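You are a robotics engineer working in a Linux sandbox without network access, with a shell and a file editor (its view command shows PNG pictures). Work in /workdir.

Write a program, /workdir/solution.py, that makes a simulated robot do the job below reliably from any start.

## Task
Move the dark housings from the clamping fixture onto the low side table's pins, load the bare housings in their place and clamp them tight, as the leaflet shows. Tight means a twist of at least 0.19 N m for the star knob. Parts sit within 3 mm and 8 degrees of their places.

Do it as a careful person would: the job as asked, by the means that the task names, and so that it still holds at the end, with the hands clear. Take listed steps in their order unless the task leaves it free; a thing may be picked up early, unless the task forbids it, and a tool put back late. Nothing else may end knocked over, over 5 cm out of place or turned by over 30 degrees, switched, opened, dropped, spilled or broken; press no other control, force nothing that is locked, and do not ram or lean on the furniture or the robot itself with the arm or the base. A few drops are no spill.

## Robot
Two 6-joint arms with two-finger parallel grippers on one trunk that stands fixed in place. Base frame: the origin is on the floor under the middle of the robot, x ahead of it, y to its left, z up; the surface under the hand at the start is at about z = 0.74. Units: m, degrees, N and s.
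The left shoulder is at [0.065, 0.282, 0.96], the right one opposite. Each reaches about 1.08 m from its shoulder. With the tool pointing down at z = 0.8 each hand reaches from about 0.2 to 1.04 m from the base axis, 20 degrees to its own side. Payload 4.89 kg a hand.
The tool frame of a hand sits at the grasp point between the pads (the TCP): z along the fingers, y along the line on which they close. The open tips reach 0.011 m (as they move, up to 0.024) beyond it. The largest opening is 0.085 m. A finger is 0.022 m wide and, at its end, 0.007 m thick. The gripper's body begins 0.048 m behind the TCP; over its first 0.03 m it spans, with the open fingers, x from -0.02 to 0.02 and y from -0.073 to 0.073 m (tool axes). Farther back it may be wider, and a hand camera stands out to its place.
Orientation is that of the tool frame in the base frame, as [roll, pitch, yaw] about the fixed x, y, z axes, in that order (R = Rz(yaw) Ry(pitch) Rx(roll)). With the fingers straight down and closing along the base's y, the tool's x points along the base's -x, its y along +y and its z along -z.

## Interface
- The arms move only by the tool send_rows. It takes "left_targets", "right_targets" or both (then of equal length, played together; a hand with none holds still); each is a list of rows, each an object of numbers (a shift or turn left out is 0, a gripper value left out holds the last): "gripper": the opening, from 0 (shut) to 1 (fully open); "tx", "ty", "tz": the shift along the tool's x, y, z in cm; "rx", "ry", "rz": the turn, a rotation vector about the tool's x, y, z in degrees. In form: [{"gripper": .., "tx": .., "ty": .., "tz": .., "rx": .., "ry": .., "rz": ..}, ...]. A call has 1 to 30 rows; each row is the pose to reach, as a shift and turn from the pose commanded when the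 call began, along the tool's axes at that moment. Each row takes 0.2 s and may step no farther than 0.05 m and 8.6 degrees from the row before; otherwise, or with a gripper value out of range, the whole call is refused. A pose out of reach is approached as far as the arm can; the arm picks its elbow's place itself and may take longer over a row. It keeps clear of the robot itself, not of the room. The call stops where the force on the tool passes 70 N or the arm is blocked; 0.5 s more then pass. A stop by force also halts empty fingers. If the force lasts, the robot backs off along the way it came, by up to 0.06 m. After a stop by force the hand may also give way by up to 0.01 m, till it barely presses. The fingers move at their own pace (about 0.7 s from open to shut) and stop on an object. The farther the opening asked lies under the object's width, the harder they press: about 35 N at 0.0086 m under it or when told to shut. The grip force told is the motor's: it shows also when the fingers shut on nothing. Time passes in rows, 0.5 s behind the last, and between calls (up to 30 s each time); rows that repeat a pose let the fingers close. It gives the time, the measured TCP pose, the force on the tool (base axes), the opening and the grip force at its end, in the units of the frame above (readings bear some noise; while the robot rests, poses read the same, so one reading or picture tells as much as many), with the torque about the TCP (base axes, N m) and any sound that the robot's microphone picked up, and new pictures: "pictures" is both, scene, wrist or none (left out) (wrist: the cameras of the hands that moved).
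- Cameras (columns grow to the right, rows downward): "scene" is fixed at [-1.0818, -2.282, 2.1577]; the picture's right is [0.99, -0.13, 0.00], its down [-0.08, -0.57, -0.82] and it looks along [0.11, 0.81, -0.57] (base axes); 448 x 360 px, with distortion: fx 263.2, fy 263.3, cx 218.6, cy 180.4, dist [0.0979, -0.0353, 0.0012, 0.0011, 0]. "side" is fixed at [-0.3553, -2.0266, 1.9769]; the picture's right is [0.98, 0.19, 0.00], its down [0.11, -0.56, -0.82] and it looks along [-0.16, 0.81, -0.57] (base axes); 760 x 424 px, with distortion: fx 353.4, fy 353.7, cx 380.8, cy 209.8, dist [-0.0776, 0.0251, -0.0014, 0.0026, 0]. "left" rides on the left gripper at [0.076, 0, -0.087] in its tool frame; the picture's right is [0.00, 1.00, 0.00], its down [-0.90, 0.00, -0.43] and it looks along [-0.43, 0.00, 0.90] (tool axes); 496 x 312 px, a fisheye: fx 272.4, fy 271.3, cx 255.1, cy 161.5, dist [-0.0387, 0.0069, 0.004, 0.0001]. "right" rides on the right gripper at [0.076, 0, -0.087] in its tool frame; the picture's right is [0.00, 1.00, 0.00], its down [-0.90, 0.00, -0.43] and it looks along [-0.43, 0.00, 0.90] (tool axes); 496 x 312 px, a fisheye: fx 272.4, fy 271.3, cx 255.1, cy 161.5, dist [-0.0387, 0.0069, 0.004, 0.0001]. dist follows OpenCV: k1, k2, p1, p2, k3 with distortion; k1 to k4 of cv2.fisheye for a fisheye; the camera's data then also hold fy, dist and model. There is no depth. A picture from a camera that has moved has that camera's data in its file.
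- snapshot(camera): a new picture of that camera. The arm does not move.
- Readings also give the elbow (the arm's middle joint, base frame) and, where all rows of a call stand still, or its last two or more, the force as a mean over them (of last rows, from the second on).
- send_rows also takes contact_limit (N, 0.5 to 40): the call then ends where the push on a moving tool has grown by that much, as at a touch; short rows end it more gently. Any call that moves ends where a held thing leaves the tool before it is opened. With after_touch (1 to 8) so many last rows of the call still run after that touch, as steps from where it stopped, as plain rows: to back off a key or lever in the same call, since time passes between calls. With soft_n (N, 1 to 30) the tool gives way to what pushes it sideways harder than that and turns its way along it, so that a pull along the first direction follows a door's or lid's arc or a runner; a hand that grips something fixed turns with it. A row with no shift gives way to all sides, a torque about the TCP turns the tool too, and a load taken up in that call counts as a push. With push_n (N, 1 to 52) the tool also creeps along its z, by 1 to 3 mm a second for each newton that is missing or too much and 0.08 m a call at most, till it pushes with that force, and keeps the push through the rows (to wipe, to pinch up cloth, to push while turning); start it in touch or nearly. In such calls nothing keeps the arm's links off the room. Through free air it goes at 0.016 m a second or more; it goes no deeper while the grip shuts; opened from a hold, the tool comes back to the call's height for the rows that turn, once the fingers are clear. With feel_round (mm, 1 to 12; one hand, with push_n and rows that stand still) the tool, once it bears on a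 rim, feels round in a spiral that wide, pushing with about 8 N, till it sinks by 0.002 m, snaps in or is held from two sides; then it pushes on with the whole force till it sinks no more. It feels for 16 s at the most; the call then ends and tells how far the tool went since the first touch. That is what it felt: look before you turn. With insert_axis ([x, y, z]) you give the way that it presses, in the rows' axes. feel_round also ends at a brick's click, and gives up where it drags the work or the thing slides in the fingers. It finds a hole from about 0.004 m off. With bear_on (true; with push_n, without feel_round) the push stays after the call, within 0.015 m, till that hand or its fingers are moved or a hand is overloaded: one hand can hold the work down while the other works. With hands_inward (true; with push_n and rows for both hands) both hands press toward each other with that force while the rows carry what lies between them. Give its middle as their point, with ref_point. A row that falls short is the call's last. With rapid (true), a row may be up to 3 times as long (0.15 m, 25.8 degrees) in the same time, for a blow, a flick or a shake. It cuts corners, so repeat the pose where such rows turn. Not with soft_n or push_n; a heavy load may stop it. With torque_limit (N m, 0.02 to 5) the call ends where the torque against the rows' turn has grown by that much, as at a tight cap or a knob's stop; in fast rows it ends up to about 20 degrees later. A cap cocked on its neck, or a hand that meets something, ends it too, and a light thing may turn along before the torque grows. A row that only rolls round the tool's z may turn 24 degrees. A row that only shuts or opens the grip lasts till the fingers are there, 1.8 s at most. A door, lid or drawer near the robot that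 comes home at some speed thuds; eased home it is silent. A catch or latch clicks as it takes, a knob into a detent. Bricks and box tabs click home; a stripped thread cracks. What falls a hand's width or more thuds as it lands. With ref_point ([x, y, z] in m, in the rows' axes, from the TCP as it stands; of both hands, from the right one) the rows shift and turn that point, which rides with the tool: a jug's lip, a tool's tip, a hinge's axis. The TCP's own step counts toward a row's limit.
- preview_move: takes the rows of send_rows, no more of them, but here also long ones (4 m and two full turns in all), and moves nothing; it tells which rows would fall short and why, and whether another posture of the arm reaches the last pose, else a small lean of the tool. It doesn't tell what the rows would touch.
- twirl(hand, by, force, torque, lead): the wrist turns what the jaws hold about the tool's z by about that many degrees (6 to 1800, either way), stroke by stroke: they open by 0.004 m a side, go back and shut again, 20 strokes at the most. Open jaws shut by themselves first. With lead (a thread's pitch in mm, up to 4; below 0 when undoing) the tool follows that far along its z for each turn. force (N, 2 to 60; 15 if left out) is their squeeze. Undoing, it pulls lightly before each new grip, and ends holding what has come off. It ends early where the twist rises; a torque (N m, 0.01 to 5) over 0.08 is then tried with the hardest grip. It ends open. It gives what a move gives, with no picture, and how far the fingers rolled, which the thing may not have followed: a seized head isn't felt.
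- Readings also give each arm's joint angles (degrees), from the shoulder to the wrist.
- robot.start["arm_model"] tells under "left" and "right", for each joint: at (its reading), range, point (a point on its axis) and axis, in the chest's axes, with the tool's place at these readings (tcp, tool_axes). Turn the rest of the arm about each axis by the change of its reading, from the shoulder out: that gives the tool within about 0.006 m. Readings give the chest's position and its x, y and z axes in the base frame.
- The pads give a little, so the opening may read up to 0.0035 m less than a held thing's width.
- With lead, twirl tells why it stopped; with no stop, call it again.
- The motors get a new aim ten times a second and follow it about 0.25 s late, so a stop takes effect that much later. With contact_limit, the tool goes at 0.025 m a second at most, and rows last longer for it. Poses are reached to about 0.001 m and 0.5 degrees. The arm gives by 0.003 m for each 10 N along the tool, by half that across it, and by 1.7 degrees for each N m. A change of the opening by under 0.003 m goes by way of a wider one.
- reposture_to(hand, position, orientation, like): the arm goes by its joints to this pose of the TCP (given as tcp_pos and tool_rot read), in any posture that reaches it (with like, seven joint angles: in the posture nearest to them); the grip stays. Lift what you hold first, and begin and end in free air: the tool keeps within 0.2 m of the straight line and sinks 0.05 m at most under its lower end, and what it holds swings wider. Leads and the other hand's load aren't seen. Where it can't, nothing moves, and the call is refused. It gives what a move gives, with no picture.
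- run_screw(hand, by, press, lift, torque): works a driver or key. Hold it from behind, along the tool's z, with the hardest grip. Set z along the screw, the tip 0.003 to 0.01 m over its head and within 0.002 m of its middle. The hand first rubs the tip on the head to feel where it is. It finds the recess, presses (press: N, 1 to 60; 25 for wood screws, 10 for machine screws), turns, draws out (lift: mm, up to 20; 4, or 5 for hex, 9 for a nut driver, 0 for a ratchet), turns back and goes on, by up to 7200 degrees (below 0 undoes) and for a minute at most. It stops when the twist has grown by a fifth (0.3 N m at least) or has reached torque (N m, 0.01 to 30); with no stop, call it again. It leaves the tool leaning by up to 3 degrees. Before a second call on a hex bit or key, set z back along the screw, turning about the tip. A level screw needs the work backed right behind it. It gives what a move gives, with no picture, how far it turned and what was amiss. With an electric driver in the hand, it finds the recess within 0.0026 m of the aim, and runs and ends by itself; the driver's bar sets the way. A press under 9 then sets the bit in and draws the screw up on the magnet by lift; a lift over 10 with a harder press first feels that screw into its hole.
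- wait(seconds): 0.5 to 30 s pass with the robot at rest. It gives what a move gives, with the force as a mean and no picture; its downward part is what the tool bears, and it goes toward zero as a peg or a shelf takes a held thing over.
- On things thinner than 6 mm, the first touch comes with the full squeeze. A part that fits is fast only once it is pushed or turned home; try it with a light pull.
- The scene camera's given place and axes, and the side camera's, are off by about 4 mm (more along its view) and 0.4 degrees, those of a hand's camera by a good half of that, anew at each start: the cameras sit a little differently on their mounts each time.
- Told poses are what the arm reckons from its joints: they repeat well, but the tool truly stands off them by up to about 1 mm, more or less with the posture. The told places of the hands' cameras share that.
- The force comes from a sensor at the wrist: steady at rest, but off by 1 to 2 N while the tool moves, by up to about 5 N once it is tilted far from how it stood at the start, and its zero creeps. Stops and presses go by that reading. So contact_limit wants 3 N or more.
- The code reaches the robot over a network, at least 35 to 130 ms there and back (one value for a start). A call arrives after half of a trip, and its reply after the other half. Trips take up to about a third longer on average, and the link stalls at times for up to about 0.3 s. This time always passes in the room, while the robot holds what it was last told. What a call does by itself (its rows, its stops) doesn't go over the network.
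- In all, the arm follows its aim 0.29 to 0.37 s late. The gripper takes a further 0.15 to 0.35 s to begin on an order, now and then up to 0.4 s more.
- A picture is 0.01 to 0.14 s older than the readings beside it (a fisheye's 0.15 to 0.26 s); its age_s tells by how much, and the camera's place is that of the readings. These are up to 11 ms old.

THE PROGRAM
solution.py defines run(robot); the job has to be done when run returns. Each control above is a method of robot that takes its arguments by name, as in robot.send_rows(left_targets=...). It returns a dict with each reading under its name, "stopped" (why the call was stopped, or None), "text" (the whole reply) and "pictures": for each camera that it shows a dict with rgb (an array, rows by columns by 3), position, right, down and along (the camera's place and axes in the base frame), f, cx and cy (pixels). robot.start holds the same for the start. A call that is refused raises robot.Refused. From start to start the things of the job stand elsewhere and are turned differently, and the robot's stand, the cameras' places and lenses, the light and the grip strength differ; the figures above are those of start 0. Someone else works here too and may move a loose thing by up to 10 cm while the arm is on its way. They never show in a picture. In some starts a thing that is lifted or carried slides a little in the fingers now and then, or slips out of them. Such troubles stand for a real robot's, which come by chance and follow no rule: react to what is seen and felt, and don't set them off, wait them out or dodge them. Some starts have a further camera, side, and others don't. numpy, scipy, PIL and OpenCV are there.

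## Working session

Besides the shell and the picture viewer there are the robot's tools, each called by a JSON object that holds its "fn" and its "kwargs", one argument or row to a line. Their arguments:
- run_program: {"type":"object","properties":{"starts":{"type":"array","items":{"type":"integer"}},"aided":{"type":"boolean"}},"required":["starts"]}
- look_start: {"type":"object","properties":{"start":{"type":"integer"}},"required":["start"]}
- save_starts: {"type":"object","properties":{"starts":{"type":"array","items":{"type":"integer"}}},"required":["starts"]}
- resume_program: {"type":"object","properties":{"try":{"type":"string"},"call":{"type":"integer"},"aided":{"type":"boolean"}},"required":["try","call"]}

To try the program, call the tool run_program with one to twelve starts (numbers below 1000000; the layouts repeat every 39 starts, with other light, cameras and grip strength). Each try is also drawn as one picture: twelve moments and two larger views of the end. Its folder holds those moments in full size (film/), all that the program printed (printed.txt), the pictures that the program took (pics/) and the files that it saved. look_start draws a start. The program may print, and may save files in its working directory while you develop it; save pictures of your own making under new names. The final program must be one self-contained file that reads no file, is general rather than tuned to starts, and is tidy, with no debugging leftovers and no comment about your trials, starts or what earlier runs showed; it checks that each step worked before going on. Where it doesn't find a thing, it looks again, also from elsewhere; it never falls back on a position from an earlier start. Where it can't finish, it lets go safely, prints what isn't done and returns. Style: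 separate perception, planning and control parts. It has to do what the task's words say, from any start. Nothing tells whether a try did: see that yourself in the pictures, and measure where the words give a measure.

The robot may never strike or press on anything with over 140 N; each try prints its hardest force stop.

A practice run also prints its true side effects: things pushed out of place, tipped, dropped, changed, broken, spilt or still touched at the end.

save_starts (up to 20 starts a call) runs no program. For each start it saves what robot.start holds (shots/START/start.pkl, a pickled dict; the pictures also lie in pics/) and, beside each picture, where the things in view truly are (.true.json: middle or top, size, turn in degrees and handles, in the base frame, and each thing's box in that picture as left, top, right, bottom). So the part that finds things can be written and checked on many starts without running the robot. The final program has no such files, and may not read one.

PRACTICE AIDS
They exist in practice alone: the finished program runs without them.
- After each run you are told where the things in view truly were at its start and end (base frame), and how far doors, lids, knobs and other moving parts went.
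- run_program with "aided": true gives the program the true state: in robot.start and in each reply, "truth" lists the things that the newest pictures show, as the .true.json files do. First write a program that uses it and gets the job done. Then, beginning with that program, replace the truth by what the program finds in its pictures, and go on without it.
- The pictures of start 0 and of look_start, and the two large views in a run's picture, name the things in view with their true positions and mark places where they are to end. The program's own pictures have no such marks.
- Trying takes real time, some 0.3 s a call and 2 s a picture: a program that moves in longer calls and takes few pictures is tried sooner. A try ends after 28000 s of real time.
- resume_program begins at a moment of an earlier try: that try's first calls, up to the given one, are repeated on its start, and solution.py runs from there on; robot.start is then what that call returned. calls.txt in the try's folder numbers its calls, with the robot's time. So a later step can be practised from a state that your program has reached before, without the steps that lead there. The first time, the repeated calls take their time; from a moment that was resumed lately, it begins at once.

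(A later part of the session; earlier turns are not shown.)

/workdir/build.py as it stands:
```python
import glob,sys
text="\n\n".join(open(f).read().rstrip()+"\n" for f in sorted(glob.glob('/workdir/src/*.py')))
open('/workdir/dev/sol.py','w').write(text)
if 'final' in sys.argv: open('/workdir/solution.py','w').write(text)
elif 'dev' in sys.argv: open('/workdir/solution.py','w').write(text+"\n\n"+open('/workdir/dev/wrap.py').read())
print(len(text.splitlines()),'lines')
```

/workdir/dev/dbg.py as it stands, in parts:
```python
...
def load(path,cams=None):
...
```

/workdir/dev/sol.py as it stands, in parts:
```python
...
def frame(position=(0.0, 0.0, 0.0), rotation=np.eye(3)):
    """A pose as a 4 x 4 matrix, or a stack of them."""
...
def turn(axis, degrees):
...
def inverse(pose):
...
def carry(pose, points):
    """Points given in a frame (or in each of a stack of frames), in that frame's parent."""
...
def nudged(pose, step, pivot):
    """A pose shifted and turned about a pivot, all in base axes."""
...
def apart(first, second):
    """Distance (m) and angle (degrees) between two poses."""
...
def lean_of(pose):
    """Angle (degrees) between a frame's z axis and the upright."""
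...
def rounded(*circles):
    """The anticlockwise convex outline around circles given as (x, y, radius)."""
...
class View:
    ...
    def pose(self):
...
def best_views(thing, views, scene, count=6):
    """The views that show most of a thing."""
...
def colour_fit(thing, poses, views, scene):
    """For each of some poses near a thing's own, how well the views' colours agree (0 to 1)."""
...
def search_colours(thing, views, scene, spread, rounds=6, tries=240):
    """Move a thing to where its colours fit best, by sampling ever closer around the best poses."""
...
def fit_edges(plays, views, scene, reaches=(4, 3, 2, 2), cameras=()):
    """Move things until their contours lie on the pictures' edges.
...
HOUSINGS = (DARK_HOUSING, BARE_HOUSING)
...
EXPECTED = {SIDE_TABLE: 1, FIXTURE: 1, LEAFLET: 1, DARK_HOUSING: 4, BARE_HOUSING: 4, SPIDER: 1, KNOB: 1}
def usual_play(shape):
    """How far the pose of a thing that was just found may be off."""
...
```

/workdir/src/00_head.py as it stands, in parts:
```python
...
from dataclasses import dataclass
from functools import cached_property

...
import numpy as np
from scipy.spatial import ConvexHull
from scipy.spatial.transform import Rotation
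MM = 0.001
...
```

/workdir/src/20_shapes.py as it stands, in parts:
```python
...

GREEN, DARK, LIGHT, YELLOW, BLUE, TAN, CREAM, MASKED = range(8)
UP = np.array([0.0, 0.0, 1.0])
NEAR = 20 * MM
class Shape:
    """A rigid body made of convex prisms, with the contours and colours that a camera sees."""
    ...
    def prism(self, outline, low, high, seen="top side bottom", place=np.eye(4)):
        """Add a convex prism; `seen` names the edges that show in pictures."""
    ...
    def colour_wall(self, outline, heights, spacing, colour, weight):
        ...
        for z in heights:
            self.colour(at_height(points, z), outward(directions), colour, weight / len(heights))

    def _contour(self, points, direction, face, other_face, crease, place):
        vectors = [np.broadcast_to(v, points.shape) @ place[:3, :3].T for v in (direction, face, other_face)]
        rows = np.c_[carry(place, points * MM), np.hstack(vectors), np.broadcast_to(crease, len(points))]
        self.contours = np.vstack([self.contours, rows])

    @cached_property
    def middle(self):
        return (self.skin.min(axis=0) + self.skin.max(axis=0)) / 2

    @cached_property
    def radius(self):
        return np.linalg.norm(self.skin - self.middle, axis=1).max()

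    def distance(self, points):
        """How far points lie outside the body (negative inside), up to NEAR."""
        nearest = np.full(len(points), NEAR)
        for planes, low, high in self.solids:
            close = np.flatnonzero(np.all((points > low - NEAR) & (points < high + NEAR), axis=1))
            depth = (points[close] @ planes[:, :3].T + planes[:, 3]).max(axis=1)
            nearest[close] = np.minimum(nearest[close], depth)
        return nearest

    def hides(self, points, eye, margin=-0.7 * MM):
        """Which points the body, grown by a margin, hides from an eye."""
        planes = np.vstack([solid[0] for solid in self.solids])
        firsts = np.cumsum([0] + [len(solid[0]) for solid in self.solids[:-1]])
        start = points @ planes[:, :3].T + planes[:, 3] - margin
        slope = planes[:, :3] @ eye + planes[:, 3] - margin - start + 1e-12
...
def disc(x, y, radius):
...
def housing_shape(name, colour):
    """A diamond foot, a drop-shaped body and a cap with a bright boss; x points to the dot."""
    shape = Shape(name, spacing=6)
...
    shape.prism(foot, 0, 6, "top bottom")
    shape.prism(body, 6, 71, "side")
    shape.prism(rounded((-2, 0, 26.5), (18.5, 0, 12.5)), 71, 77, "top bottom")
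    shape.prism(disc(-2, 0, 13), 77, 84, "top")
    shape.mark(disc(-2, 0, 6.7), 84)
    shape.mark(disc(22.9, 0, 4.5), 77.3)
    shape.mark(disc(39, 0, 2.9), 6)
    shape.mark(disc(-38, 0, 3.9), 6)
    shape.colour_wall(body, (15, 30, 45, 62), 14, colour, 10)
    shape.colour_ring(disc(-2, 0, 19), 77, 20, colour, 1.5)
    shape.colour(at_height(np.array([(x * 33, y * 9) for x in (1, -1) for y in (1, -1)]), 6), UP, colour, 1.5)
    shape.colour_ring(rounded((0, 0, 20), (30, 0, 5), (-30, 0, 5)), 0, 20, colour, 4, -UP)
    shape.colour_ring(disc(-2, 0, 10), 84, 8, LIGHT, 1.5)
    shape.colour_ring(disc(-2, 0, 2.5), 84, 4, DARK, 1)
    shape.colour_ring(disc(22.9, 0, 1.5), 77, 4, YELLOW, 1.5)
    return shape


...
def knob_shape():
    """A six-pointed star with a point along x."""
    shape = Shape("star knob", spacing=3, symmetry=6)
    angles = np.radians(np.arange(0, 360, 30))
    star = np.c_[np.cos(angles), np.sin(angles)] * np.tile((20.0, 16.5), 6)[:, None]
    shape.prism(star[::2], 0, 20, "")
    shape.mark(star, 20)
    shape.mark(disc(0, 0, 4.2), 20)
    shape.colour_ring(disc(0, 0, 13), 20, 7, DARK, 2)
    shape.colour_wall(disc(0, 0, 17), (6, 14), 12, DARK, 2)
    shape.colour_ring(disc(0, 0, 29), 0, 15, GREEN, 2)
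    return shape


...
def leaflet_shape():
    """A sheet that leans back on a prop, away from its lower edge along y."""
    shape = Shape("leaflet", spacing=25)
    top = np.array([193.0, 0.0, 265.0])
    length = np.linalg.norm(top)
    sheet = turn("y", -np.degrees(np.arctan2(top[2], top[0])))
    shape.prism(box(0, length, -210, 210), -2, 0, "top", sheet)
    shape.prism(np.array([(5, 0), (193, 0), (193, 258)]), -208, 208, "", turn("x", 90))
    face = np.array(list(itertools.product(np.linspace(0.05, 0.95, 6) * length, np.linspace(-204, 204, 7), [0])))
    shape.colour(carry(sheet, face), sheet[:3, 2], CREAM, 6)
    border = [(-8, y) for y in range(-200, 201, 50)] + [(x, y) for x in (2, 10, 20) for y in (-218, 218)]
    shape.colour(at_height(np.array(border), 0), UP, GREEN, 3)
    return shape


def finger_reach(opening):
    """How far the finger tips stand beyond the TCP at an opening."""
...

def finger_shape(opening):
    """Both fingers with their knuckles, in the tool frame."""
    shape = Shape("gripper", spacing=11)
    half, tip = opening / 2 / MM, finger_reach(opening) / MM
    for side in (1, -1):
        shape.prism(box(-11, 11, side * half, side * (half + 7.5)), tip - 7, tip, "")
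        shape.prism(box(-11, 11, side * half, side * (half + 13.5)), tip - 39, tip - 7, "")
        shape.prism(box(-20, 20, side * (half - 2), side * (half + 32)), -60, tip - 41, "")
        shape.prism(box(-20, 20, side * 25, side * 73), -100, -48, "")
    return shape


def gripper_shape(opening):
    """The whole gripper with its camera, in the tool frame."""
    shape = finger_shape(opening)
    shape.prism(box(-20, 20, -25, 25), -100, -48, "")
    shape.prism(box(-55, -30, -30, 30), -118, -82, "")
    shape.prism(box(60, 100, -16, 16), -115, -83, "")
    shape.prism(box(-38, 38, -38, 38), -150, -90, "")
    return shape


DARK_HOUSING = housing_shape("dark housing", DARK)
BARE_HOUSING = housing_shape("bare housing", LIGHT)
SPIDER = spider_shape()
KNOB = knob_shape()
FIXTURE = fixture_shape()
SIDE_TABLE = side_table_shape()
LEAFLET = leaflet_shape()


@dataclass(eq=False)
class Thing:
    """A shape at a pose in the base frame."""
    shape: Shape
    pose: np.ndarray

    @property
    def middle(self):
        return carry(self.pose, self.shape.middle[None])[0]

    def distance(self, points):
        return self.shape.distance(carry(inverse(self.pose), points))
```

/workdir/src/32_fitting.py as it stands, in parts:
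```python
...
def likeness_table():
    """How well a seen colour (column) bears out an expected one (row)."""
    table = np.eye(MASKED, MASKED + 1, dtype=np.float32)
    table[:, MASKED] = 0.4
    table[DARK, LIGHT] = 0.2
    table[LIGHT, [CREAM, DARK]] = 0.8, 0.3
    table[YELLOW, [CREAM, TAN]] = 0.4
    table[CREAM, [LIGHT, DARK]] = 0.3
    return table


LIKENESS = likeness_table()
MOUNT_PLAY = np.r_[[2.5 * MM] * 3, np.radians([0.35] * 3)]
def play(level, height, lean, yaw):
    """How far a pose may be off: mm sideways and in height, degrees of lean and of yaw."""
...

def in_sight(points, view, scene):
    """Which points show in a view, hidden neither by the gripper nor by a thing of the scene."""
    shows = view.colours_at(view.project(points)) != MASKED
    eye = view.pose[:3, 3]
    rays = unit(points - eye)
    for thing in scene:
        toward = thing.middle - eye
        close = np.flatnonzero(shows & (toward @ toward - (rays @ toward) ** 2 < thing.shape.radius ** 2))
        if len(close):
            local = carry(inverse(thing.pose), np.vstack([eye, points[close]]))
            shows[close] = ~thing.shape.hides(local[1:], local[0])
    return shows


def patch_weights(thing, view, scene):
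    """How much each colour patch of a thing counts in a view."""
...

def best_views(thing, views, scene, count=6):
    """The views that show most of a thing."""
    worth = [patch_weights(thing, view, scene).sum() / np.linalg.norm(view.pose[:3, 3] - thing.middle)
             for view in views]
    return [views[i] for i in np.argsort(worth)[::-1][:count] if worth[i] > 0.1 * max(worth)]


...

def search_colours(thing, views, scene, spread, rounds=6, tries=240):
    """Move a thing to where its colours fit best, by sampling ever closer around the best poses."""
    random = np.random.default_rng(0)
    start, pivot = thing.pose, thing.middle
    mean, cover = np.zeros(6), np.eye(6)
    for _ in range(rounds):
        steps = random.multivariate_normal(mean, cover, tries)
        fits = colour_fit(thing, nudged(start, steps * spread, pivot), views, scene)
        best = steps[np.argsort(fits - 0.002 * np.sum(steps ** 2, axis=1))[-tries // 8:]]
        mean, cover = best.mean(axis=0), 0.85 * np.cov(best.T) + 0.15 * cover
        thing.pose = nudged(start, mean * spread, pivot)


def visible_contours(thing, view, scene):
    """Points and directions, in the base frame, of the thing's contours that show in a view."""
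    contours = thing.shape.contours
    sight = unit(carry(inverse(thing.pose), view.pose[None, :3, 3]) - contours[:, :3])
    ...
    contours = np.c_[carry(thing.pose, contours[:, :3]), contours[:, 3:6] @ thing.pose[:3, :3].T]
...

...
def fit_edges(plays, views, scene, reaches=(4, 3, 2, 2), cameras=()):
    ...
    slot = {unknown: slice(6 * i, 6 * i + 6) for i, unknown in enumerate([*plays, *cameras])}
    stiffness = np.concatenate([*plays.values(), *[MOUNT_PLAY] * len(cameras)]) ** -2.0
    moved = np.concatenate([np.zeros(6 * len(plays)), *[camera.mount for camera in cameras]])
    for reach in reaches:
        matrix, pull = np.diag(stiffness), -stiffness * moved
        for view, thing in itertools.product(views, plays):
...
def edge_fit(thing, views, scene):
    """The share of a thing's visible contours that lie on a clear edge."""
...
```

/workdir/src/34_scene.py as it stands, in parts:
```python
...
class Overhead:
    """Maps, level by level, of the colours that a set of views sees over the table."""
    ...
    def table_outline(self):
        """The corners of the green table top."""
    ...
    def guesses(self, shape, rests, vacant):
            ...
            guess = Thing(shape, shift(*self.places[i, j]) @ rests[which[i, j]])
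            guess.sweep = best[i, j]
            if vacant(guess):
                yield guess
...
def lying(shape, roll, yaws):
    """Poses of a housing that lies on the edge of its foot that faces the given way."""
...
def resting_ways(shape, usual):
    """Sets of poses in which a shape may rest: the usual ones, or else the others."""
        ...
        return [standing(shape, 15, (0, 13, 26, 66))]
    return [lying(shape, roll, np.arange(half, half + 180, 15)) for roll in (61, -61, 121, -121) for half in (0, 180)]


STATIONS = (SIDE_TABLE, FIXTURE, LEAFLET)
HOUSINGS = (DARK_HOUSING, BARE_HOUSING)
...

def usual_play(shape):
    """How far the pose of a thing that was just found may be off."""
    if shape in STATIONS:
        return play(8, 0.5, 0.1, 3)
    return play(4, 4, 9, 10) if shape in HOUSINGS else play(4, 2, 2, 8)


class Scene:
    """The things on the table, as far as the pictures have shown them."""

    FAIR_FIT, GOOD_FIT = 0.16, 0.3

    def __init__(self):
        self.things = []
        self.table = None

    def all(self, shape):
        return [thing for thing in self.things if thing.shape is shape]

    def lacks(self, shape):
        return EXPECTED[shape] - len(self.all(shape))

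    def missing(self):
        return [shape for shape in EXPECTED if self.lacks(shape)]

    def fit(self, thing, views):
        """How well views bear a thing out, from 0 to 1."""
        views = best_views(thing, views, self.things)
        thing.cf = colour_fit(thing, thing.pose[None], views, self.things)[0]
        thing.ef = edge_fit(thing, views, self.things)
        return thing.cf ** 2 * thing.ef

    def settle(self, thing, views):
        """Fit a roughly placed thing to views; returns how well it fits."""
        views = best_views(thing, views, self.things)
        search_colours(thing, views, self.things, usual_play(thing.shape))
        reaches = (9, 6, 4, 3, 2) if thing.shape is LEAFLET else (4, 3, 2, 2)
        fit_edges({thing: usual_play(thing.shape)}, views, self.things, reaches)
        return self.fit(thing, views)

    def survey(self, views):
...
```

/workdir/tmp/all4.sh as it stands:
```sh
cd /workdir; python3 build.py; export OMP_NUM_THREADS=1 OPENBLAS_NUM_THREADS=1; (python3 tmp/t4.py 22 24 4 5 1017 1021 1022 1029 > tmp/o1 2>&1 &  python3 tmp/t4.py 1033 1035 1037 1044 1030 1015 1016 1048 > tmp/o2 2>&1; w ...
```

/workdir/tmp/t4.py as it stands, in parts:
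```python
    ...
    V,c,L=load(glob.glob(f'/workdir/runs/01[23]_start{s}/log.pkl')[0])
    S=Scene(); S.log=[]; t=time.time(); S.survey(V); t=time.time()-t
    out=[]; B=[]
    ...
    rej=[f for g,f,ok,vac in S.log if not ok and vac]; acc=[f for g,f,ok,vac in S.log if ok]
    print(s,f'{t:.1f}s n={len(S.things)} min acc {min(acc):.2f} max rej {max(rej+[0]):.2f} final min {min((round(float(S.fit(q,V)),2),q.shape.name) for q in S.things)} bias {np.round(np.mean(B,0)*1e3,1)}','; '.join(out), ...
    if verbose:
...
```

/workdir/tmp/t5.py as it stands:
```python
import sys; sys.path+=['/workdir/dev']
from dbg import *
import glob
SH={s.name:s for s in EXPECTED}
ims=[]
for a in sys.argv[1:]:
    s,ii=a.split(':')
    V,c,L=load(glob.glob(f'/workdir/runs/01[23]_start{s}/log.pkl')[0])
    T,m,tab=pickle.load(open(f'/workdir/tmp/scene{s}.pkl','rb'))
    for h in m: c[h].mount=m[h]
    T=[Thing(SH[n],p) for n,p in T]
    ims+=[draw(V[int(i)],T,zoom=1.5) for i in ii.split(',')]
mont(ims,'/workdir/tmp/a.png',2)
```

```bash
cd /workdir && python3 tmp/t5.py 5:4,6 1021:7,8 4:8,9; python3 tmp/t4.py 4 -v | grep -E "bare" | tail -22 | sort -k13 | head -30
```

```text
   bare housing  (1.1849  0.0429 0.7741) yaw   -0.4 lean 95.1 sweep 0.64 col 0.85 edge 0.06 fit 0.04 False False
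   bare housing  (0.2992  0.2726 0.7697) yaw  -66.2 lean 76.7 sweep 0.67 col 0.85 edge 0.16 fit 0.12 False False
   bare housing  (0.2962 -0.0097 0.7661) yaw   84.2 lean 94.5 sweep 0.73 col 0.86 edge 0.15 fit 0.11 False False
   bare housing  (0.2957 -0.0093 0.7643) yaw  -95.3 lean 95.7 sweep 0.72 col 0.87 edge 0.18 fit 0.14 False False
   bare housing  (1.1859  0.0707 0.7720) yaw -178.5 lean 91.4 sweep 0.67 col 0.88 edge 0.08 fit 0.06 False False
   bare housing  (0.3015 -0.0090 0.7713) yaw   97.8 lean 80.8 sweep 0.72 col 0.88 edge 0.22 fit 0.17 0 True
   bare housing  (1.1841  0.0310 0.7728) yaw    1.7 lean 92.3 sweep 0.69 col 0.92 edge 0.07 fit 0.06 False False
   bare housing  (1.1763 -0.7187 0.7761) yaw -159.7 lean 109.9 sweep 0.68 col 0.92 edge 0.13 fit 0.11 False True
   bare housing  (0.7122 -0.3175 0.7647) yaw  -99.1 lean 83.8 sweep 0.82 col 0.92 edge 0.18 fit 0.15 False False
   bare housing  (0.7273 -0.1640 0.7662) yaw   29.4 lean 92.6 sweep 0.85 col 0.93 edge 0.12 fit 0.10 False False
   bare housing  (0.7132 -0.1766 0.7704) yaw  104.4 lean 82.0 sweep 0.89 col 0.93 edge 0.12 fit 0.10 False True
   bare housing  (0.7192 -0.1669 0.7675) yaw -137.9 lean 89.3 sweep 0.89 col 0.93 edge 0.13 fit 0.11 False True
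   bare housing  (1.1832  0.0943 0.7758) yaw   19.9 lean 102.6 sweep 0.69 col 0.94 edge 0.08 fit 0.07 False True
   bare housing  (1.1856 -0.6711 0.7778) yaw  166.6 lean 104.7 sweep 0.67 col 0.96 edge 0.04 fit 0.04 False False
   bare housing  (1.1845  0.0993 0.7741) yaw   -5.9 lean 93.4 sweep 0.68 col 0.96 edge 0.06 fit 0.05 False False
   bare housing  (0.7322 -0.3023 0.7703) yaw  -90.9 lean 91.2 sweep 0.82 col 0.96 edge 0.12 fit 0.11 False True
   bare housing  (0.7322 -0.1717 0.7661) yaw   78.3 lean 85.7 sweep 0.87 col 0.97 edge 0.08 fit 0.07 False True
   bare housing  (0.7349 -0.1841 0.7642) yaw   93.2 lean 84.2 sweep 0.86 col 0.98 edge 0.10 fit 0.09 False False
   bare housing  (0.7104 -0.3055 0.7625) yaw  155.8 lean 94.5 sweep 0.82 col 0.98 edge 0.11 fit 0.11 False False
   bare housing  (0.7348 -0.1706 0.7640) yaw  -29.8 lean 76.7 sweep 0.87 col 0.98 edge 0.11 fit 0.11 False False
   bare housing  (0.7127 -0.3072 0.7620) yaw  174.2 lean 102.1 sweep 0.81 col 0.98 edge 0.14 fit 0.14 False False
   bare housing  (0.7373 -0.1785 0.7665) yaw   58.0 lean 93.6 sweep 0.85 col 0.99 edge 0.09 fit 0.08 False True
```

View /workdir/tmp/a.png

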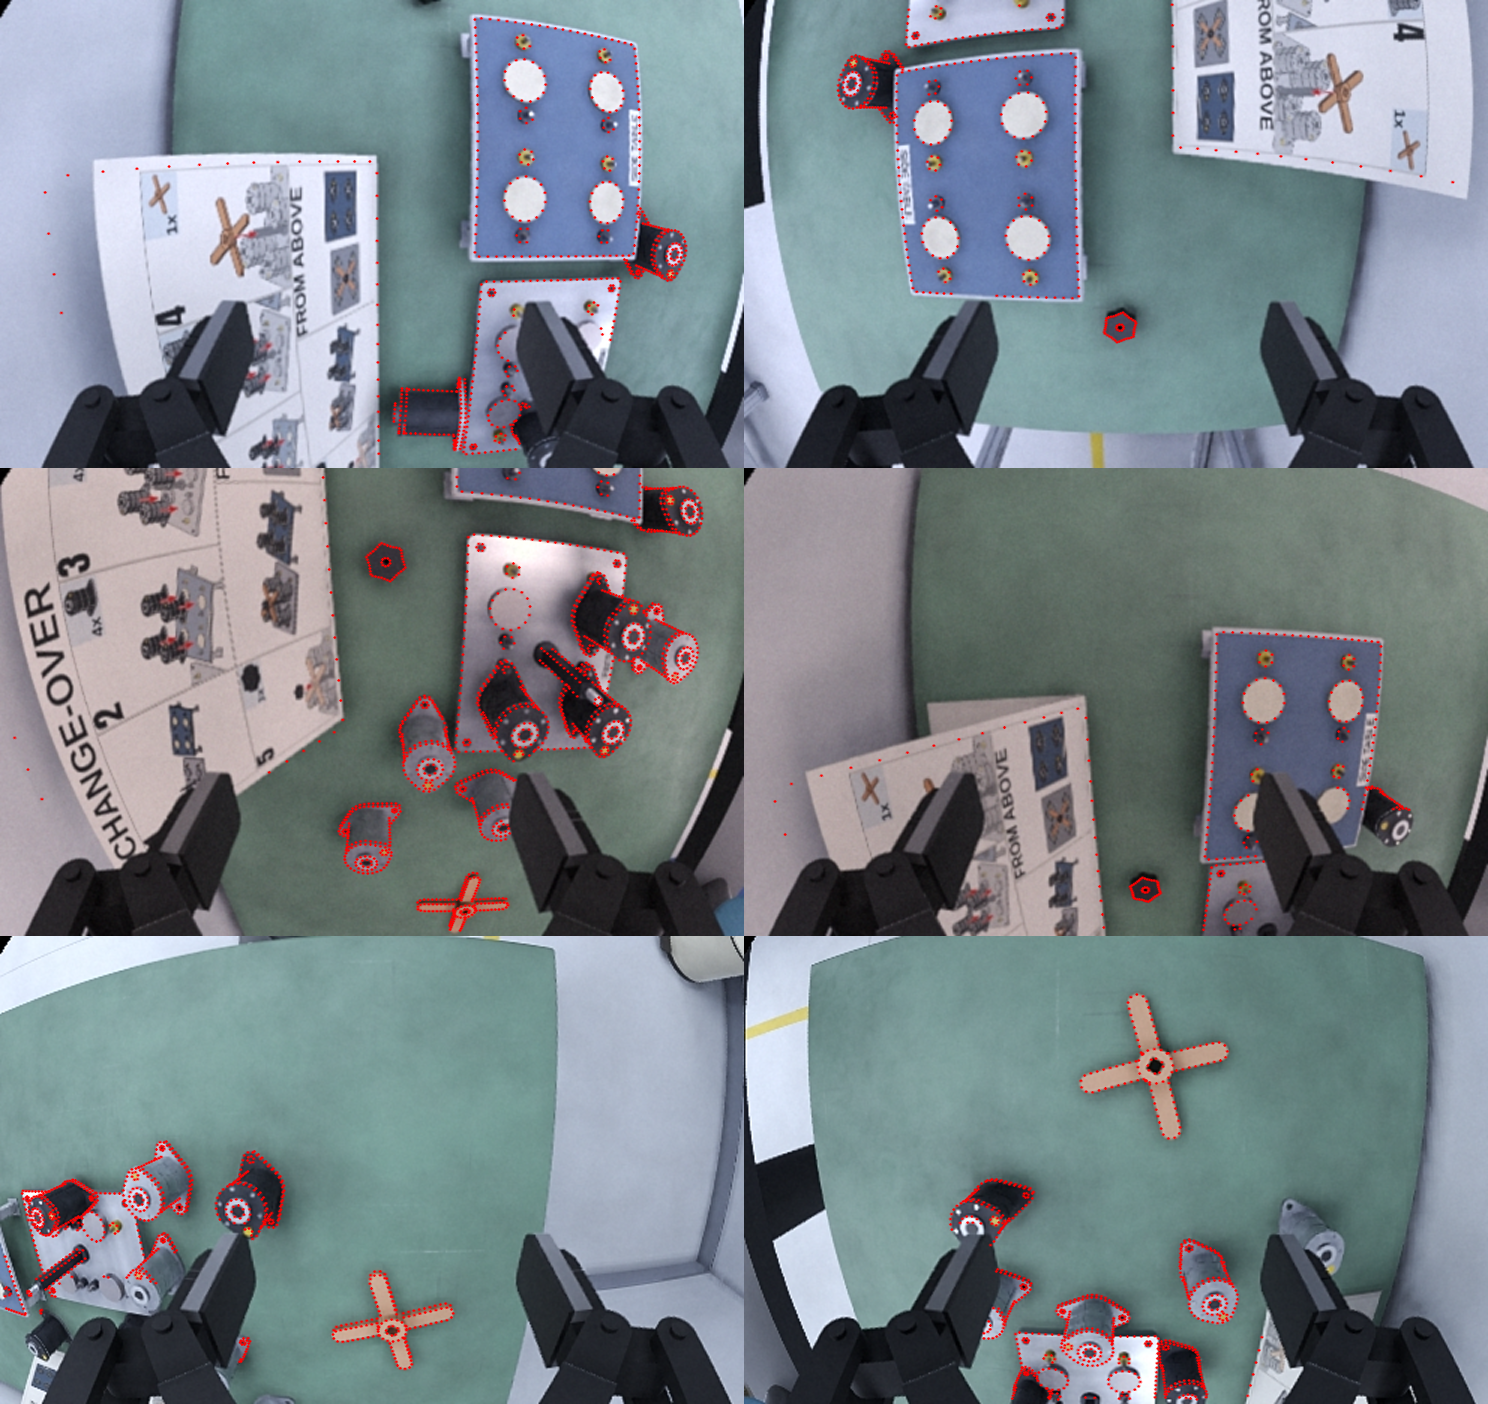

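```bash
cd /workdir && python3 - <<'E'
p='src/20_shapes.py'; s=open(p).read()
a=s.index("    top = np.array([193.0"); b=s.index("    face = np.array")
s=s[:a]+'''    length, sheet = 306, turn("y", -60)
    shape.prism(box(0, length, -210, 210), -2, 0, "top", sheet)
    shape.prism(np.array([(5, 0), (193, 0), (153, 256)]), -208, 208, "", turn("x", 90))
'''+s[b:]
open(p,'w').write(s)
E
bash tmp/all4.sh | cut -c1-220; python3 tmp/t4.py 5 -v | grep "dark housing  (0.4[3-7]" | head
```

```text
773 lines
22 11.2s n=13 min acc 0.43 max rej 0.12 final min (0.52, 'dark housing') bias [ 0.8 -0.1 -0.1]  []
24 11.3s n=13 min acc 0.34 max rej 0.12 final min (0.52, 'bare housing') bias [ 1.3  0.  -0.1]  []
4 16.9s n=12 min acc 0.17 max rej 0.16 final min (0.51, 'dark housing') bias [ 0.6  0.7 -0.1] MISS small bare housing [0.995, 0.02, 0.782] tilt 0 ['bare housing']
5 15.5s n=12 min acc 0.18 max rej 0.16 final min (0.5, 'dark housing') bias [-0.1  1.2 -0.5] dark housing d=3.2 dyaw=-1 lean=94/91 fit=0.60; MISS small dark housing [0.45, -0.166, 0.789] tilt 17 ['dark housing']
1017 7.9s n=13 min acc 0.37 max rej 0.07 final min (0.52, 'dark housing') bias [ 1.2 -1.2 -0.2]  []
1021 8.4s n=13 min acc 0.19 max rej 0.10 final min (0.49, 'dark housing') bias [-0.1  1.1  0.4]  []
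1022 8.1s n=13 min acc 0.38 max rej 0.07 final min (0.47, 'dark housing') bias [ 0.9  0.3 -0.3]  []
1029 12.0s n=13 min acc 0.42 max rej 0.08 final min (0.53, 'dark housing') bias [ 1.   0.6 -1.4] star knob d=3.6 dyaw=0 lean=1/0 fit=0.61 []
1033 9.5s n=13 min acc 0.33 max rej 0.07 final min (0.52, 'dark housing') bias [ 0.8  0.7 -0.1]  []
1035 10.8s n=13 min acc 0.39 max rej 0.06 final min (0.44, 'dark housing') bias [ 0.6 -1.  -0.3]  []
1037 10.9s n=13 min acc 0.18 max rej 0.12 final min (0.38, 'star knob') bias [-0.7  1.2 -0.3] star knob d=6.8 dyaw=5 lean=1/0 fit=0.38 []
1044 9.7s n=13 min acc 0.28 max rej 0.11 final min (0.51, 'dark housing') bias [-1.1  0.9 -0.7]  []
1030 8.2s n=13 min acc 0.28 max rej 0.07 final min (0.5, 'bare housing') bias [-1.6  1.3 -1.1]  []
1015 7.4s n=13 min acc 0.38 max rej 0.07 final min (0.45, 'dark housing') bias [-1.  -0.7 -1.7]  []
1016 8.3s n=13 min acc 0.35 max rej 0.06 final min (0.5, 'dark housing') bias [ 0.2 -0.3 -0.6]  []
1048 8.1s n=13 min acc 0.27 max rej 0.07 final min (0.45, 'dark housing') bias [ 0.1 -0.8 -1.4]  []
   dark housing  (0.4505 -0.4161 0.7808) yaw   98.4 lean  0.3 sweep 0.76 col 0.86 edge 0.68 fit 0.50 True True
   dark housing  (0.4565 -0.1624 0.7926) yaw -100.6 lean  3.7 sweep 0.73 col 0.81 edge 0.24 fit 0.16 False True
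   dark housing  (0.4396 -0.1616 0.7696) yaw   74.8 lean 87.1 sweep 0.61 col 0.80 edge 0.23 fit 0.15 False True
   dark housing  (0.4406 -0.1627 0.7712) yaw -103.5 lean 88.0 sweep 0.62 col 0.80 edge 0.22 fit 0.14 False True
   dark housing  (0.4599 -0.1595 0.7679) yaw  -11.7 lean 83.4 sweep 0.63 col 0.71 edge 0.23 fit 0.11 False True
   dark housing  (0.4632 -0.1684 0.7662) yaw -127.1 lean 76.0 sweep 0.62 col 0.72 edge 0.18 fit 0.09 False True
   dark housing  (0.4594 -0.1563 0.7698) yaw -173.2 lean 66.5 sweep 0.61 col 0.61 edge 0.20 fit 0.07 False True
   dark housing  (0.4798 -0.1704 0.7661) yaw   65.1 lean 73.8 sweep 0.63 col 0.68 edge 0.15 fit 0.07 False True
   dark housing  (0.4711 -0.1725 0.7659) yaw -106.5 lean 65.2 sweep 0.63 col 0.64 edge 0.17 fit 0.07 False True
   dark housing  (0.4754 -0.1730 0.7621) yaw   70.8 lean 72.0 sweep 0.64 col 0.62 edge 0.16 fit 0.06 False True
```

```bash
cd /workdir && cat > tmp/t6.py <<'E'
import sys; sys.path+=['/workdir/dev']
from dbg import *
import glob
SH={s.name:s for s in EXPECTED}
def search(thing, views, scene, spread, rounds, tries, elite, keep, piv):
    random = np.random.default_rng(0)
    start, pivot = thing.pose, carry(thing.pose,np.array([[0,0,piv]]))[0]
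    mean, cover = np.zeros(6), np.eye(6)
    for _ in range(rounds):
        steps = random.multivariate_normal(mean, cover, tries)
        fits = colour_fit(thing, nudged(start, steps * spread, pivot), views, scene)
        best = steps[np.argsort(fits - 0.001 * np.sum(steps ** 2, axis=1))[-elite:]]
        old=mean; mean = best.mean(axis=0); d=best-old
        cover = (1-keep) * d.T@d/len(d) + keep * cover
        thing.pose = nudged(start, mean * spread, pivot)
cfgs={'old':None,'piv':(6,240,20,.1,.07),'piv9':(9,200,20,.1,.07),'piv8x300':(8,300,20,.1,.07),'mid8x300':(8,300,20,.1,.042)}
res={k:[] for k in cfgs}; tm={k:0 for k in cfgs}
rng=np.random.default_rng(1)
for s in sys.argv[1:]:
    V,c,L=load(glob.glob(f'/workdir/runs/01[23]_start{s}/log.pkl')[0])
    T,m,tab=pickle.load(open(f'/workdir/tmp/scene{s}.pkl','rb'))
    for h in m: c[h].mount=m[h]
    T=[Thing(SH[n],p) for n,p in T]
    for t in T:
        if t.shape not in HOUSINGS or lean_of(t.pose)>45: continue
        O=[o for o in T if o is not t]; a=rng.uniform(0,6.3); top=carry(t.pose,np.array([[0,0,.07]]))[0]
        P0=nudged(t.pose,np.r_[rng.normal(0,.003,3),np.radians(17)*np.cos(a),np.radians(17)*np.sin(a),rng.normal(0,.12)],top)
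        for k,cf in cfgs.items():
            g=Thing(t.shape,P0); t0=time.time(); b=best_views(g,V,O)
            if cf is None: search_colours(g,b,O,usual_play(g.shape))
            else: search(g,b,O,usual_play(g.shape),*cf)
            d0=apart(g.pose,t.pose)
            fit_edges({g:usual_play(g.shape)},b,O); tm[k]+=time.time()-t0
            d=apart(g.pose,t.pose); res[k].append((d0[0]*1e3,d0[1],d[0]*1e3,d[1]))
for k,r in res.items():
    r=np.array(r); print(k,len(r),np.median(r,0).round(1),'fail',np.sum((r[:,2]>2.5)|(r[:,3]>3)),f'{tm[k]/len(r):.2f}s')
E
export OMP_NUM_THREADS=1 OPENBLAS_NUM_THREADS=1; (python3 tmp/t6.py 22 24 1017 1021 1022 1029 > tmp/o1 2>&1 &  python3 tmp/t6.py 1033 1035 1044 1030 1015 1016 > tmp/o2 2>&1; wait); cat tmp/o1 tmp/o2
```

```text
old 42 [4.7 4.5 0.4 0.4] fail 0 0.12s
piv 42 [2.2 3.2 0.2 0.2] fail 0 0.12s
piv9 42 [3.3 5.  0.2 0.3] fail 2 0.15s
piv8x300 42 [3.4 4.  0.2 0.3] fail 1 0.17s
mid8x300 42 [3.2 4.1 0.3 0.3] fail 1 0.16s
old 45 [4.4 4.8 0.4 0.4] fail 8 0.14s
piv 45 [2.3 3.4 0.2 0.2] fail 0 0.14s
piv9 45 [2.7 4.  0.2 0.2] fail 2 0.16s
piv8x300 45 [2.9 4.3 0.2 0.3] fail 2 0.17s
mid8x300 45 [3.  5.  0.3 0.3] fail 1 0.17s
```

```bash
cd /workdir && python3 - <<'E'
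p='src/32_fitting.py'; s=open(p).read()
a=s.index("def search_colours"); b=s.index("def visible_contours")
s=s[:a]+'''def search_colours(thing, views, scene, spread, rounds=6, tries=240, kept=20):
    """Move a thing to where its colours fit best, by sampling ever closer around the best poses."""
    random = np.random.default_rng(0)
    start, pivot = thing.pose, thing.pivot
    mean, cover = np.zeros(6), np.eye(6)
    for _ in range(rounds):
        steps = random.multivariate_normal(mean, cover, tries)
        fits = colour_fit(thing, nudged(start, steps @ spread.T, pivot), views, scene)
        best = steps[np.argsort(fits - 0.001 * np.sum(steps ** 2, axis=1))[-kept:]]
        mean, cover = best.mean(axis=0), 0.9 * (best - mean).T @ (best - mean) / kept + 0.1 * cover
        thing.pose = nudged(start, spread @ mean, pivot)


'''+s[b:]
a=s.index("LIKENESS = "); b=s.index("def in_sight")
s=s[:a]+'''def play(millimetres, degrees, axes=np.eye(3)):
    """How far a pose may be off along and about three axes, as a matrix that scales unit steps."""
    return block_diag(axes * np.multiply(millimetres, MM), axes * np.radians(degrees))


LIKENESS = likeness_table()
MOUNT_PLAY = play((2.5, 2.5, 2.5), (0.35, 0.35, 0.35))


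'''+s[b:]
s=s.replace("stiffness = np.concatenate([*plays.values(), *[MOUNT_PLAY] * len(cameras)]) ** -2.0","spread = block_diag(*plays.values(), *[MOUNT_PLAY] * len(cameras))\n    stiffness = np.linalg.inv(spread @ spread.T)")
s=s.replace("matrix, pull = np.diag(stiffness), -stiffness * moved","matrix, pull = stiffness.copy(), -stiffness @ moved")
s=s.replace("table = np.eye(MASKED, MASKED + 1, dtype=np.float32)\n","table = np.eye(NOT_DARK + 1, MASKED + 1, dtype=np.float32)\n    table[NOT_DARK] = 1.0 - table[DARK]\n")
s=s.replace('''def best_views(''','''def exposure(thing, views, scene):
    """How much of a thing some views show; a clear view of it counts about a third."""
    return sum(patch_weights(thing, view, scene).sum() for view in views) / thing.shape.patches[:, 7].sum()


def best_views(''').replace("""    worth = [patch_weights(thing, view, scene).sum() / np.linalg.norm(view.pose[:3, 3] - thing.middle)
             for view in views]
""","""    worth = [exposure(thing, [view], scene) / np.linalg.norm(view.pose[:3, 3] - thing.middle) for view in views]
""")
open(p,'w').write(s)

p='src/00_head.py'; s=open(p).read()
s=s.replace("from scipy.spatial import ConvexHull","from scipy.linalg import block_diag\nfrom scipy.spatial import ConvexHull").replace("import cached_property","import cache, cached_property")
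open(p,'w').write(s)

p='src/20_shapes.py'; s=open(p).read()
s=s.replace("CREAM, MASKED = range(8)","CREAM, MASKED, NOT_DARK = range(9)").replace("0, 15, GREEN, 2)","0, 15, NOT_DARK, 2)")
s=s.replace('''    def distance(self, points):
        """How far points lie outside the body (negative inside), up to NEAR."""
        nearest = np.full(len(points), NEAR)
        for planes, low, high in self.solids:
            close = np.flatnonzero(np.all((points > low - NEAR) & (points < high + NEAR), axis=1))
            depth = (points[close] @ planes[:, :3].T + planes[:, 3]).max(axis=1)
            nearest[close] = np.minimum(nearest[close], depth)
        return nearest
''','''    @cached_property
    def pivot(self):
        """The middle of what shows from above."""
        return np.average(self.patches[:, :3], axis=0, weights=self.patches[:, 7] * (self.patches[:, 5] > 0))

    def distance(self, points, limit):
        """How far at least points lie outside the body (negative inside), up to a limit."""
        nearest = np.full(len(points), limit)
        for planes, low, high in self.solids:
            outside_box = np.maximum(low - points, points - high).max(axis=1)
            close = np.flatnonzero(outside_box < limit)
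            outside = (points[close] @ planes[:, :3].T + planes[:, 3]).max(axis=1)
            nearest[close] = np.minimum(nearest[close], np.maximum(outside, outside_box[close]))
        return nearest
''')
s=s.replace('''    def distance(self, points):
        return self.shape.distance(carry(inverse(self.pose), points))
''','''    @property
    def pivot(self):
        return carry(self.pose, self.shape.pivot[None])[0]

    def distance(self, points, limit=NEAR):
        return self.shape.distance(carry(inverse(self.pose), points), limit)
''')
a=s.index("def finger_shape"); b=s.index("DARK_HOUSING = ")
s=s[:a]+'''def finger_shape(opening):
    """Both fingers with their knuckles, in the tool frame."""
    shape = Shape("gripper", spacing=12)
    half, tip = opening / 2 / MM, finger_reach(opening) / MM
    for side in (1, -1):
        shape.prism(box(-11, 11, side * half, side * (half + 7.5)), tip - 7, tip, "")
        shape.prism(box(-11, 11, side * half, side * (half + 13.5)), tip - 39, tip - 7, "")
        shape.prism(box(-20, 20, side * (half - 2), side * (half + 32)), -50, tip - 42, "")
        shape.prism(box(-20, 20, side * 25, side * 73), -100, -48, "")
    return shape


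@cache
def gripper_points(opening):
    """Points all over the gripper and its camera, in the tool frame."""
    shape = finger_shape(opening)
    shape.spacing = 18
    shape.prism(box(-20, 20, -25, 25), -90, -48, "")
    shape.prism(box(-55, -30, -30, 30), -118, -82, "")
    shape.prism(box(60, 100, -16, 16), -115, -83, "")
    shape.prism(disc(0, 0, 40), -150, -90, "")
    undersides = np.array([(0, 0, -48), (70, 0, -83), (80, 0, -83), (90, 0, -83), (48, 0, -100)]) * MM
    return np.vstack([shape.skin, undersides])


'''+s[b:]
s=s.replace('''    shape = Shape(name, spacing=6)
    foot = rounded((-2, 0, 27.6), (39, 0, 8), (-38, 0, 9))
    body = rounded((-2, 0, 25), (18.5, 0, 11))
    shape.prism(foot, 0, 6, "top bottom")
    shape.prism(body, 6, 71, "side")
''','''    shape = Shape(name, spacing=6)
    shape.prism(rounded((-2, 0, 27.6), (39, 0, 8), (-38, 0, 9)), 0, 6, "top bottom")
    shape.prism(HOUSING_BODY, 6, 71, "side")
''').replace("shape.colour_wall(body,","shape.colour_wall(HOUSING_BODY,").replace("DARK_HOUSING = housing","HOUSING_BODY = rounded((-2, 0, 25), (18.5, 0, 11))\nDARK_HOUSING = housing")
s=s.replace("LEAFLET = leaflet_shape()\n","""LEAFLET = leaflet_shape()

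STATIONS = (SIDE_TABLE, FIXTURE, LEAFLET)
HOUSINGS = (DARK_HOUSING, BARE_HOUSING)
PARTS = (*HOUSINGS, SPIDER, KNOB)
EXPECTED = {SIDE_TABLE: 1, FIXTURE: 1, LEAFLET: 1, DARK_HOUSING: 4, BARE_HOUSING: 4, SPIDER: 1, KNOB: 1}
""")
open(p,'w').write(s)

p='src/34_scene.py'; s=open(p).read()
a=s.index("STATIONS = (")
s=s[:a]+'''def usual_play(shape):
    """How far the pose of a thing that was just found may be off."""
    if shape in STATIONS:
        return play((8, 8, 0.5), (0.1, 0.1, 3))
    return play((4, 4, 4), (9, 9, 10)) if shape in HOUSINGS else play((4, 4, 2), (2, 2, 8))


class Scene:
    """The things on the table, as far as the pictures have shown them."""

    FAIR_FIT, GOOD_FIT = 0.16, 0.28

    def __init__(self):
        self.things = []
        self.table = None

    def all(self, shape):
        return [thing for thing in self.things if thing.shape is shape]

    def others(self, thing):
        return [other for other in self.things if other is not thing]

    def lacks(self, shape):
        return EXPECTED[shape] - len(self.all(shape))

    def missing(self):
        return [shape for shape in EXPECTED if self.lacks(shape)]

    def margin_on_table(self, place):
        """How far a place lies inside the table's edge."""
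        return cv2.pointPolygonTest(self.table.astype(np.float32), (float(place[0]), float(place[1])), True)

    def fit(self, thing, views):
        """How well views bear a thing out, from 0 to 1."""
        views = best_views(thing, views, self.things)
        return colour_fit(thing, thing.pose[None], views, self.things)[0] ** 2 * edge_fit(thing, views, self.things)

    def settle(self, thing, views, spread=None):
        """Fit a thing of roughly known pose to views; returns how well it fits."""
        spread = usual_play(thing.shape) if spread is None else spread
        views = best_views(thing, views, self.things)
        reaches = (9, 6, 4, 3, 2) if thing.shape is LEAFLET else (4, 3, 2, 2)
        direct, searched = Thing(thing.shape, thing.pose), Thing(thing.shape, thing.pose)
        others = self.others(thing)
        search_colours(searched, views, others, spread)
        fits = {}
        for rival in (direct, searched):
            fit_edges({rival: spread}, views, others, reaches)
            fits[rival] = (colour_fit(rival, rival.pose[None], views, others)[0] ** 2 * edge_fit(rival, views, others))
        best = max(fits, key=fits.get)
        thing.pose = best.pose
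        return fits[best]

    def gone(self, views):
        """The things whose colours some views don't show where they should."""
        return [thing for thing in self.things if exposure(thing, views, self.things) > 0.15
                and colour_fit(thing, thing.pose[None], views, self.things)[0] < 0.6]

    def survey(self, views, calibrate=False):
        """Drop the things that the views contradict and look for all that are missing."""
        cameras = list(dict.fromkeys(view.camera for view in views)) if calibrate else []
        for thing in self._shown(views, self.things):
            if self.fit(thing, views) < self.GOOD_FIT and self.settle(thing, views) < self.GOOD_FIT:
                self.things.remove(thing)
        for least in (self.FAIR_FIT, self.GOOD_FIT):
            known = list(self.things)
            for kinds in (STATIONS, PARTS):
                overhead = Overhead(views)
                if self.table is None:
                    self.table = overhead.table_outline()
                for usual in (True, False):
                    self._look_for(kinds, usual, overhead, least)
                free = [thing for thing in self._shown(views, self.things) if calibrate or thing not in known]
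                if free:
                    plays = {thing: usual_play(thing.shape) for thing in free}
                    fit_edges(plays, views, self.things, (5, 4, 3, 2, 2), cameras)
            self.things = [thing for thing in self.things if thing in known or self.fit(thing, views) > self.GOOD_FIT]
            if not self.missing():
                return

    def _shown(self, views, things):
        return [thing for thing in things if exposure(thing, views, self.things) > 0.25]

    def _look_for(self, kinds, usual, overhead, least):
        guesses = [guess for shape in kinds if self.lacks(shape) for rests in resting_ways(shape, usual)
                   for guess in itertools.islice(overhead.guesses(shape, rests, self._vacant), self.lacks(shape) + 2)]
        fits = {guess: self.settle(guess, overhead.views) for guess in guesses}
        for guess in sorted(guesses, key=fits.get, reverse=True):
            if fits[guess] > least and self.lacks(guess.shape) and self._vacant(guess):
                self.things.append(guess)

    def _vacant(self, guess):
        """Whether a guess lies on the table, clear of the things already found."""
        core = carry(guess.pose, (guess.shape.skin[::7] + guess.shape.middle) / 2)
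        return (self.margin_on_table(guess.pose[:2, 3]) > -10 * MM
                and all(np.mean(thing.distance(core) < 0) < 0.1 for thing in self.things))
'''
s=s.replace("            guess.sweep = best[i, j]\n","")
s=s.replace('''    return [lying(shape, roll, np.arange(half, half + 180, 15)) for roll in (61, -61, 121, -121) for half in (0, 180)]
''','''    leaning = [nudged(rest, np.radians([0, 0, 0, 16 * np.cos(way), 16 * np.sin(way), 0]), rest[:3, 3] + 42 * MM * UP)
               for rest in standing(shape, 20, (8,)) for way in np.radians(np.arange(0, 360, 60))]
    return [leaning] + [lying(shape, roll, np.arange(half, half + 180, 15))
                        for roll in (61, -61, 121, -121) for half in (0, 180)]
''')
open(p,'w').write(s)
p='tmp/t4.py'; s=open(p).read()
s=s.replace("S.survey(V)","S.survey(V,True)").replace(" min acc {min(acc):.2f} max rej {max(rej+[0]):.2f}","")
open(p,'w').write(s)
E
bash tmp/all4.sh | cut -c1-200
```

```text
816 lines
22 16.8s n=13 final min (0.52, 'dark housing') bias [ 0.8 -0.1 -0.1]  []
24 16.2s n=13 final min (0.52, 'dark housing') bias [ 1.3  0.  -0.1]  []
4 18.2s n=13 final min (0.46, 'bare housing') bias [ 0.6  0.6 -0.2] star knob d=1.5 dyaw=-3 lean=1/0 fit=0.74 []
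5 14.9s n=13 final min (0.46, 'dark housing') bias [ 0.   1.2 -0.8] dark housing d=3.3 dyaw=-1 lean=94/91 fit=0.60 []
1017 10.8s n=13 final min (0.52, 'dark housing') bias [ 1.2 -1.2 -0.1]  []
1021 10.0s n=13 final min (0.49, 'dark housing') bias [-0.1  1.1  0.4]  []
1022 14.3s n=13 final min (0.47, 'dark housing') bias [ 0.9  0.3 -0.3]  []
1029 13.5s n=13 final min (0.53, 'bare housing') bias [ 1.   0.6 -1.4] star knob d=3.6 dyaw=0 lean=2/0 fit=0.65 []
1033 13.8s n=13 final min (0.52, 'dark housing') bias [ 0.8  0.7 -0.3]  []
1035 13.6s n=13 final min (0.44, 'dark housing') bias [ 0.6 -1.  -0.3]  []
1037 17.1s n=13 final min (0.46, 'dark housing') bias [-0.6  1.  -0.9] star knob d=1.9 dyaw=1 lean=3/0 fit=0.60 []
1044 14.9s n=13 final min (0.51, 'dark housing') bias [-1.1  0.9 -0.7]  []
1030 10.4s n=13 final min (0.5, 'bare housing') bias [-1.6  1.3 -1.1]  []
1015 10.8s n=13 final min (0.45, 'dark housing') bias [-1.  -0.7 -1.8]  []
1016 12.8s n=13 final min (0.5, 'dark housing') bias [ 0.2 -0.2 -1. ]  []
1048 10.1s n=13 final min (0.45, 'dark housing') bias [ 0.1 -0.8 -1.6]  []
```

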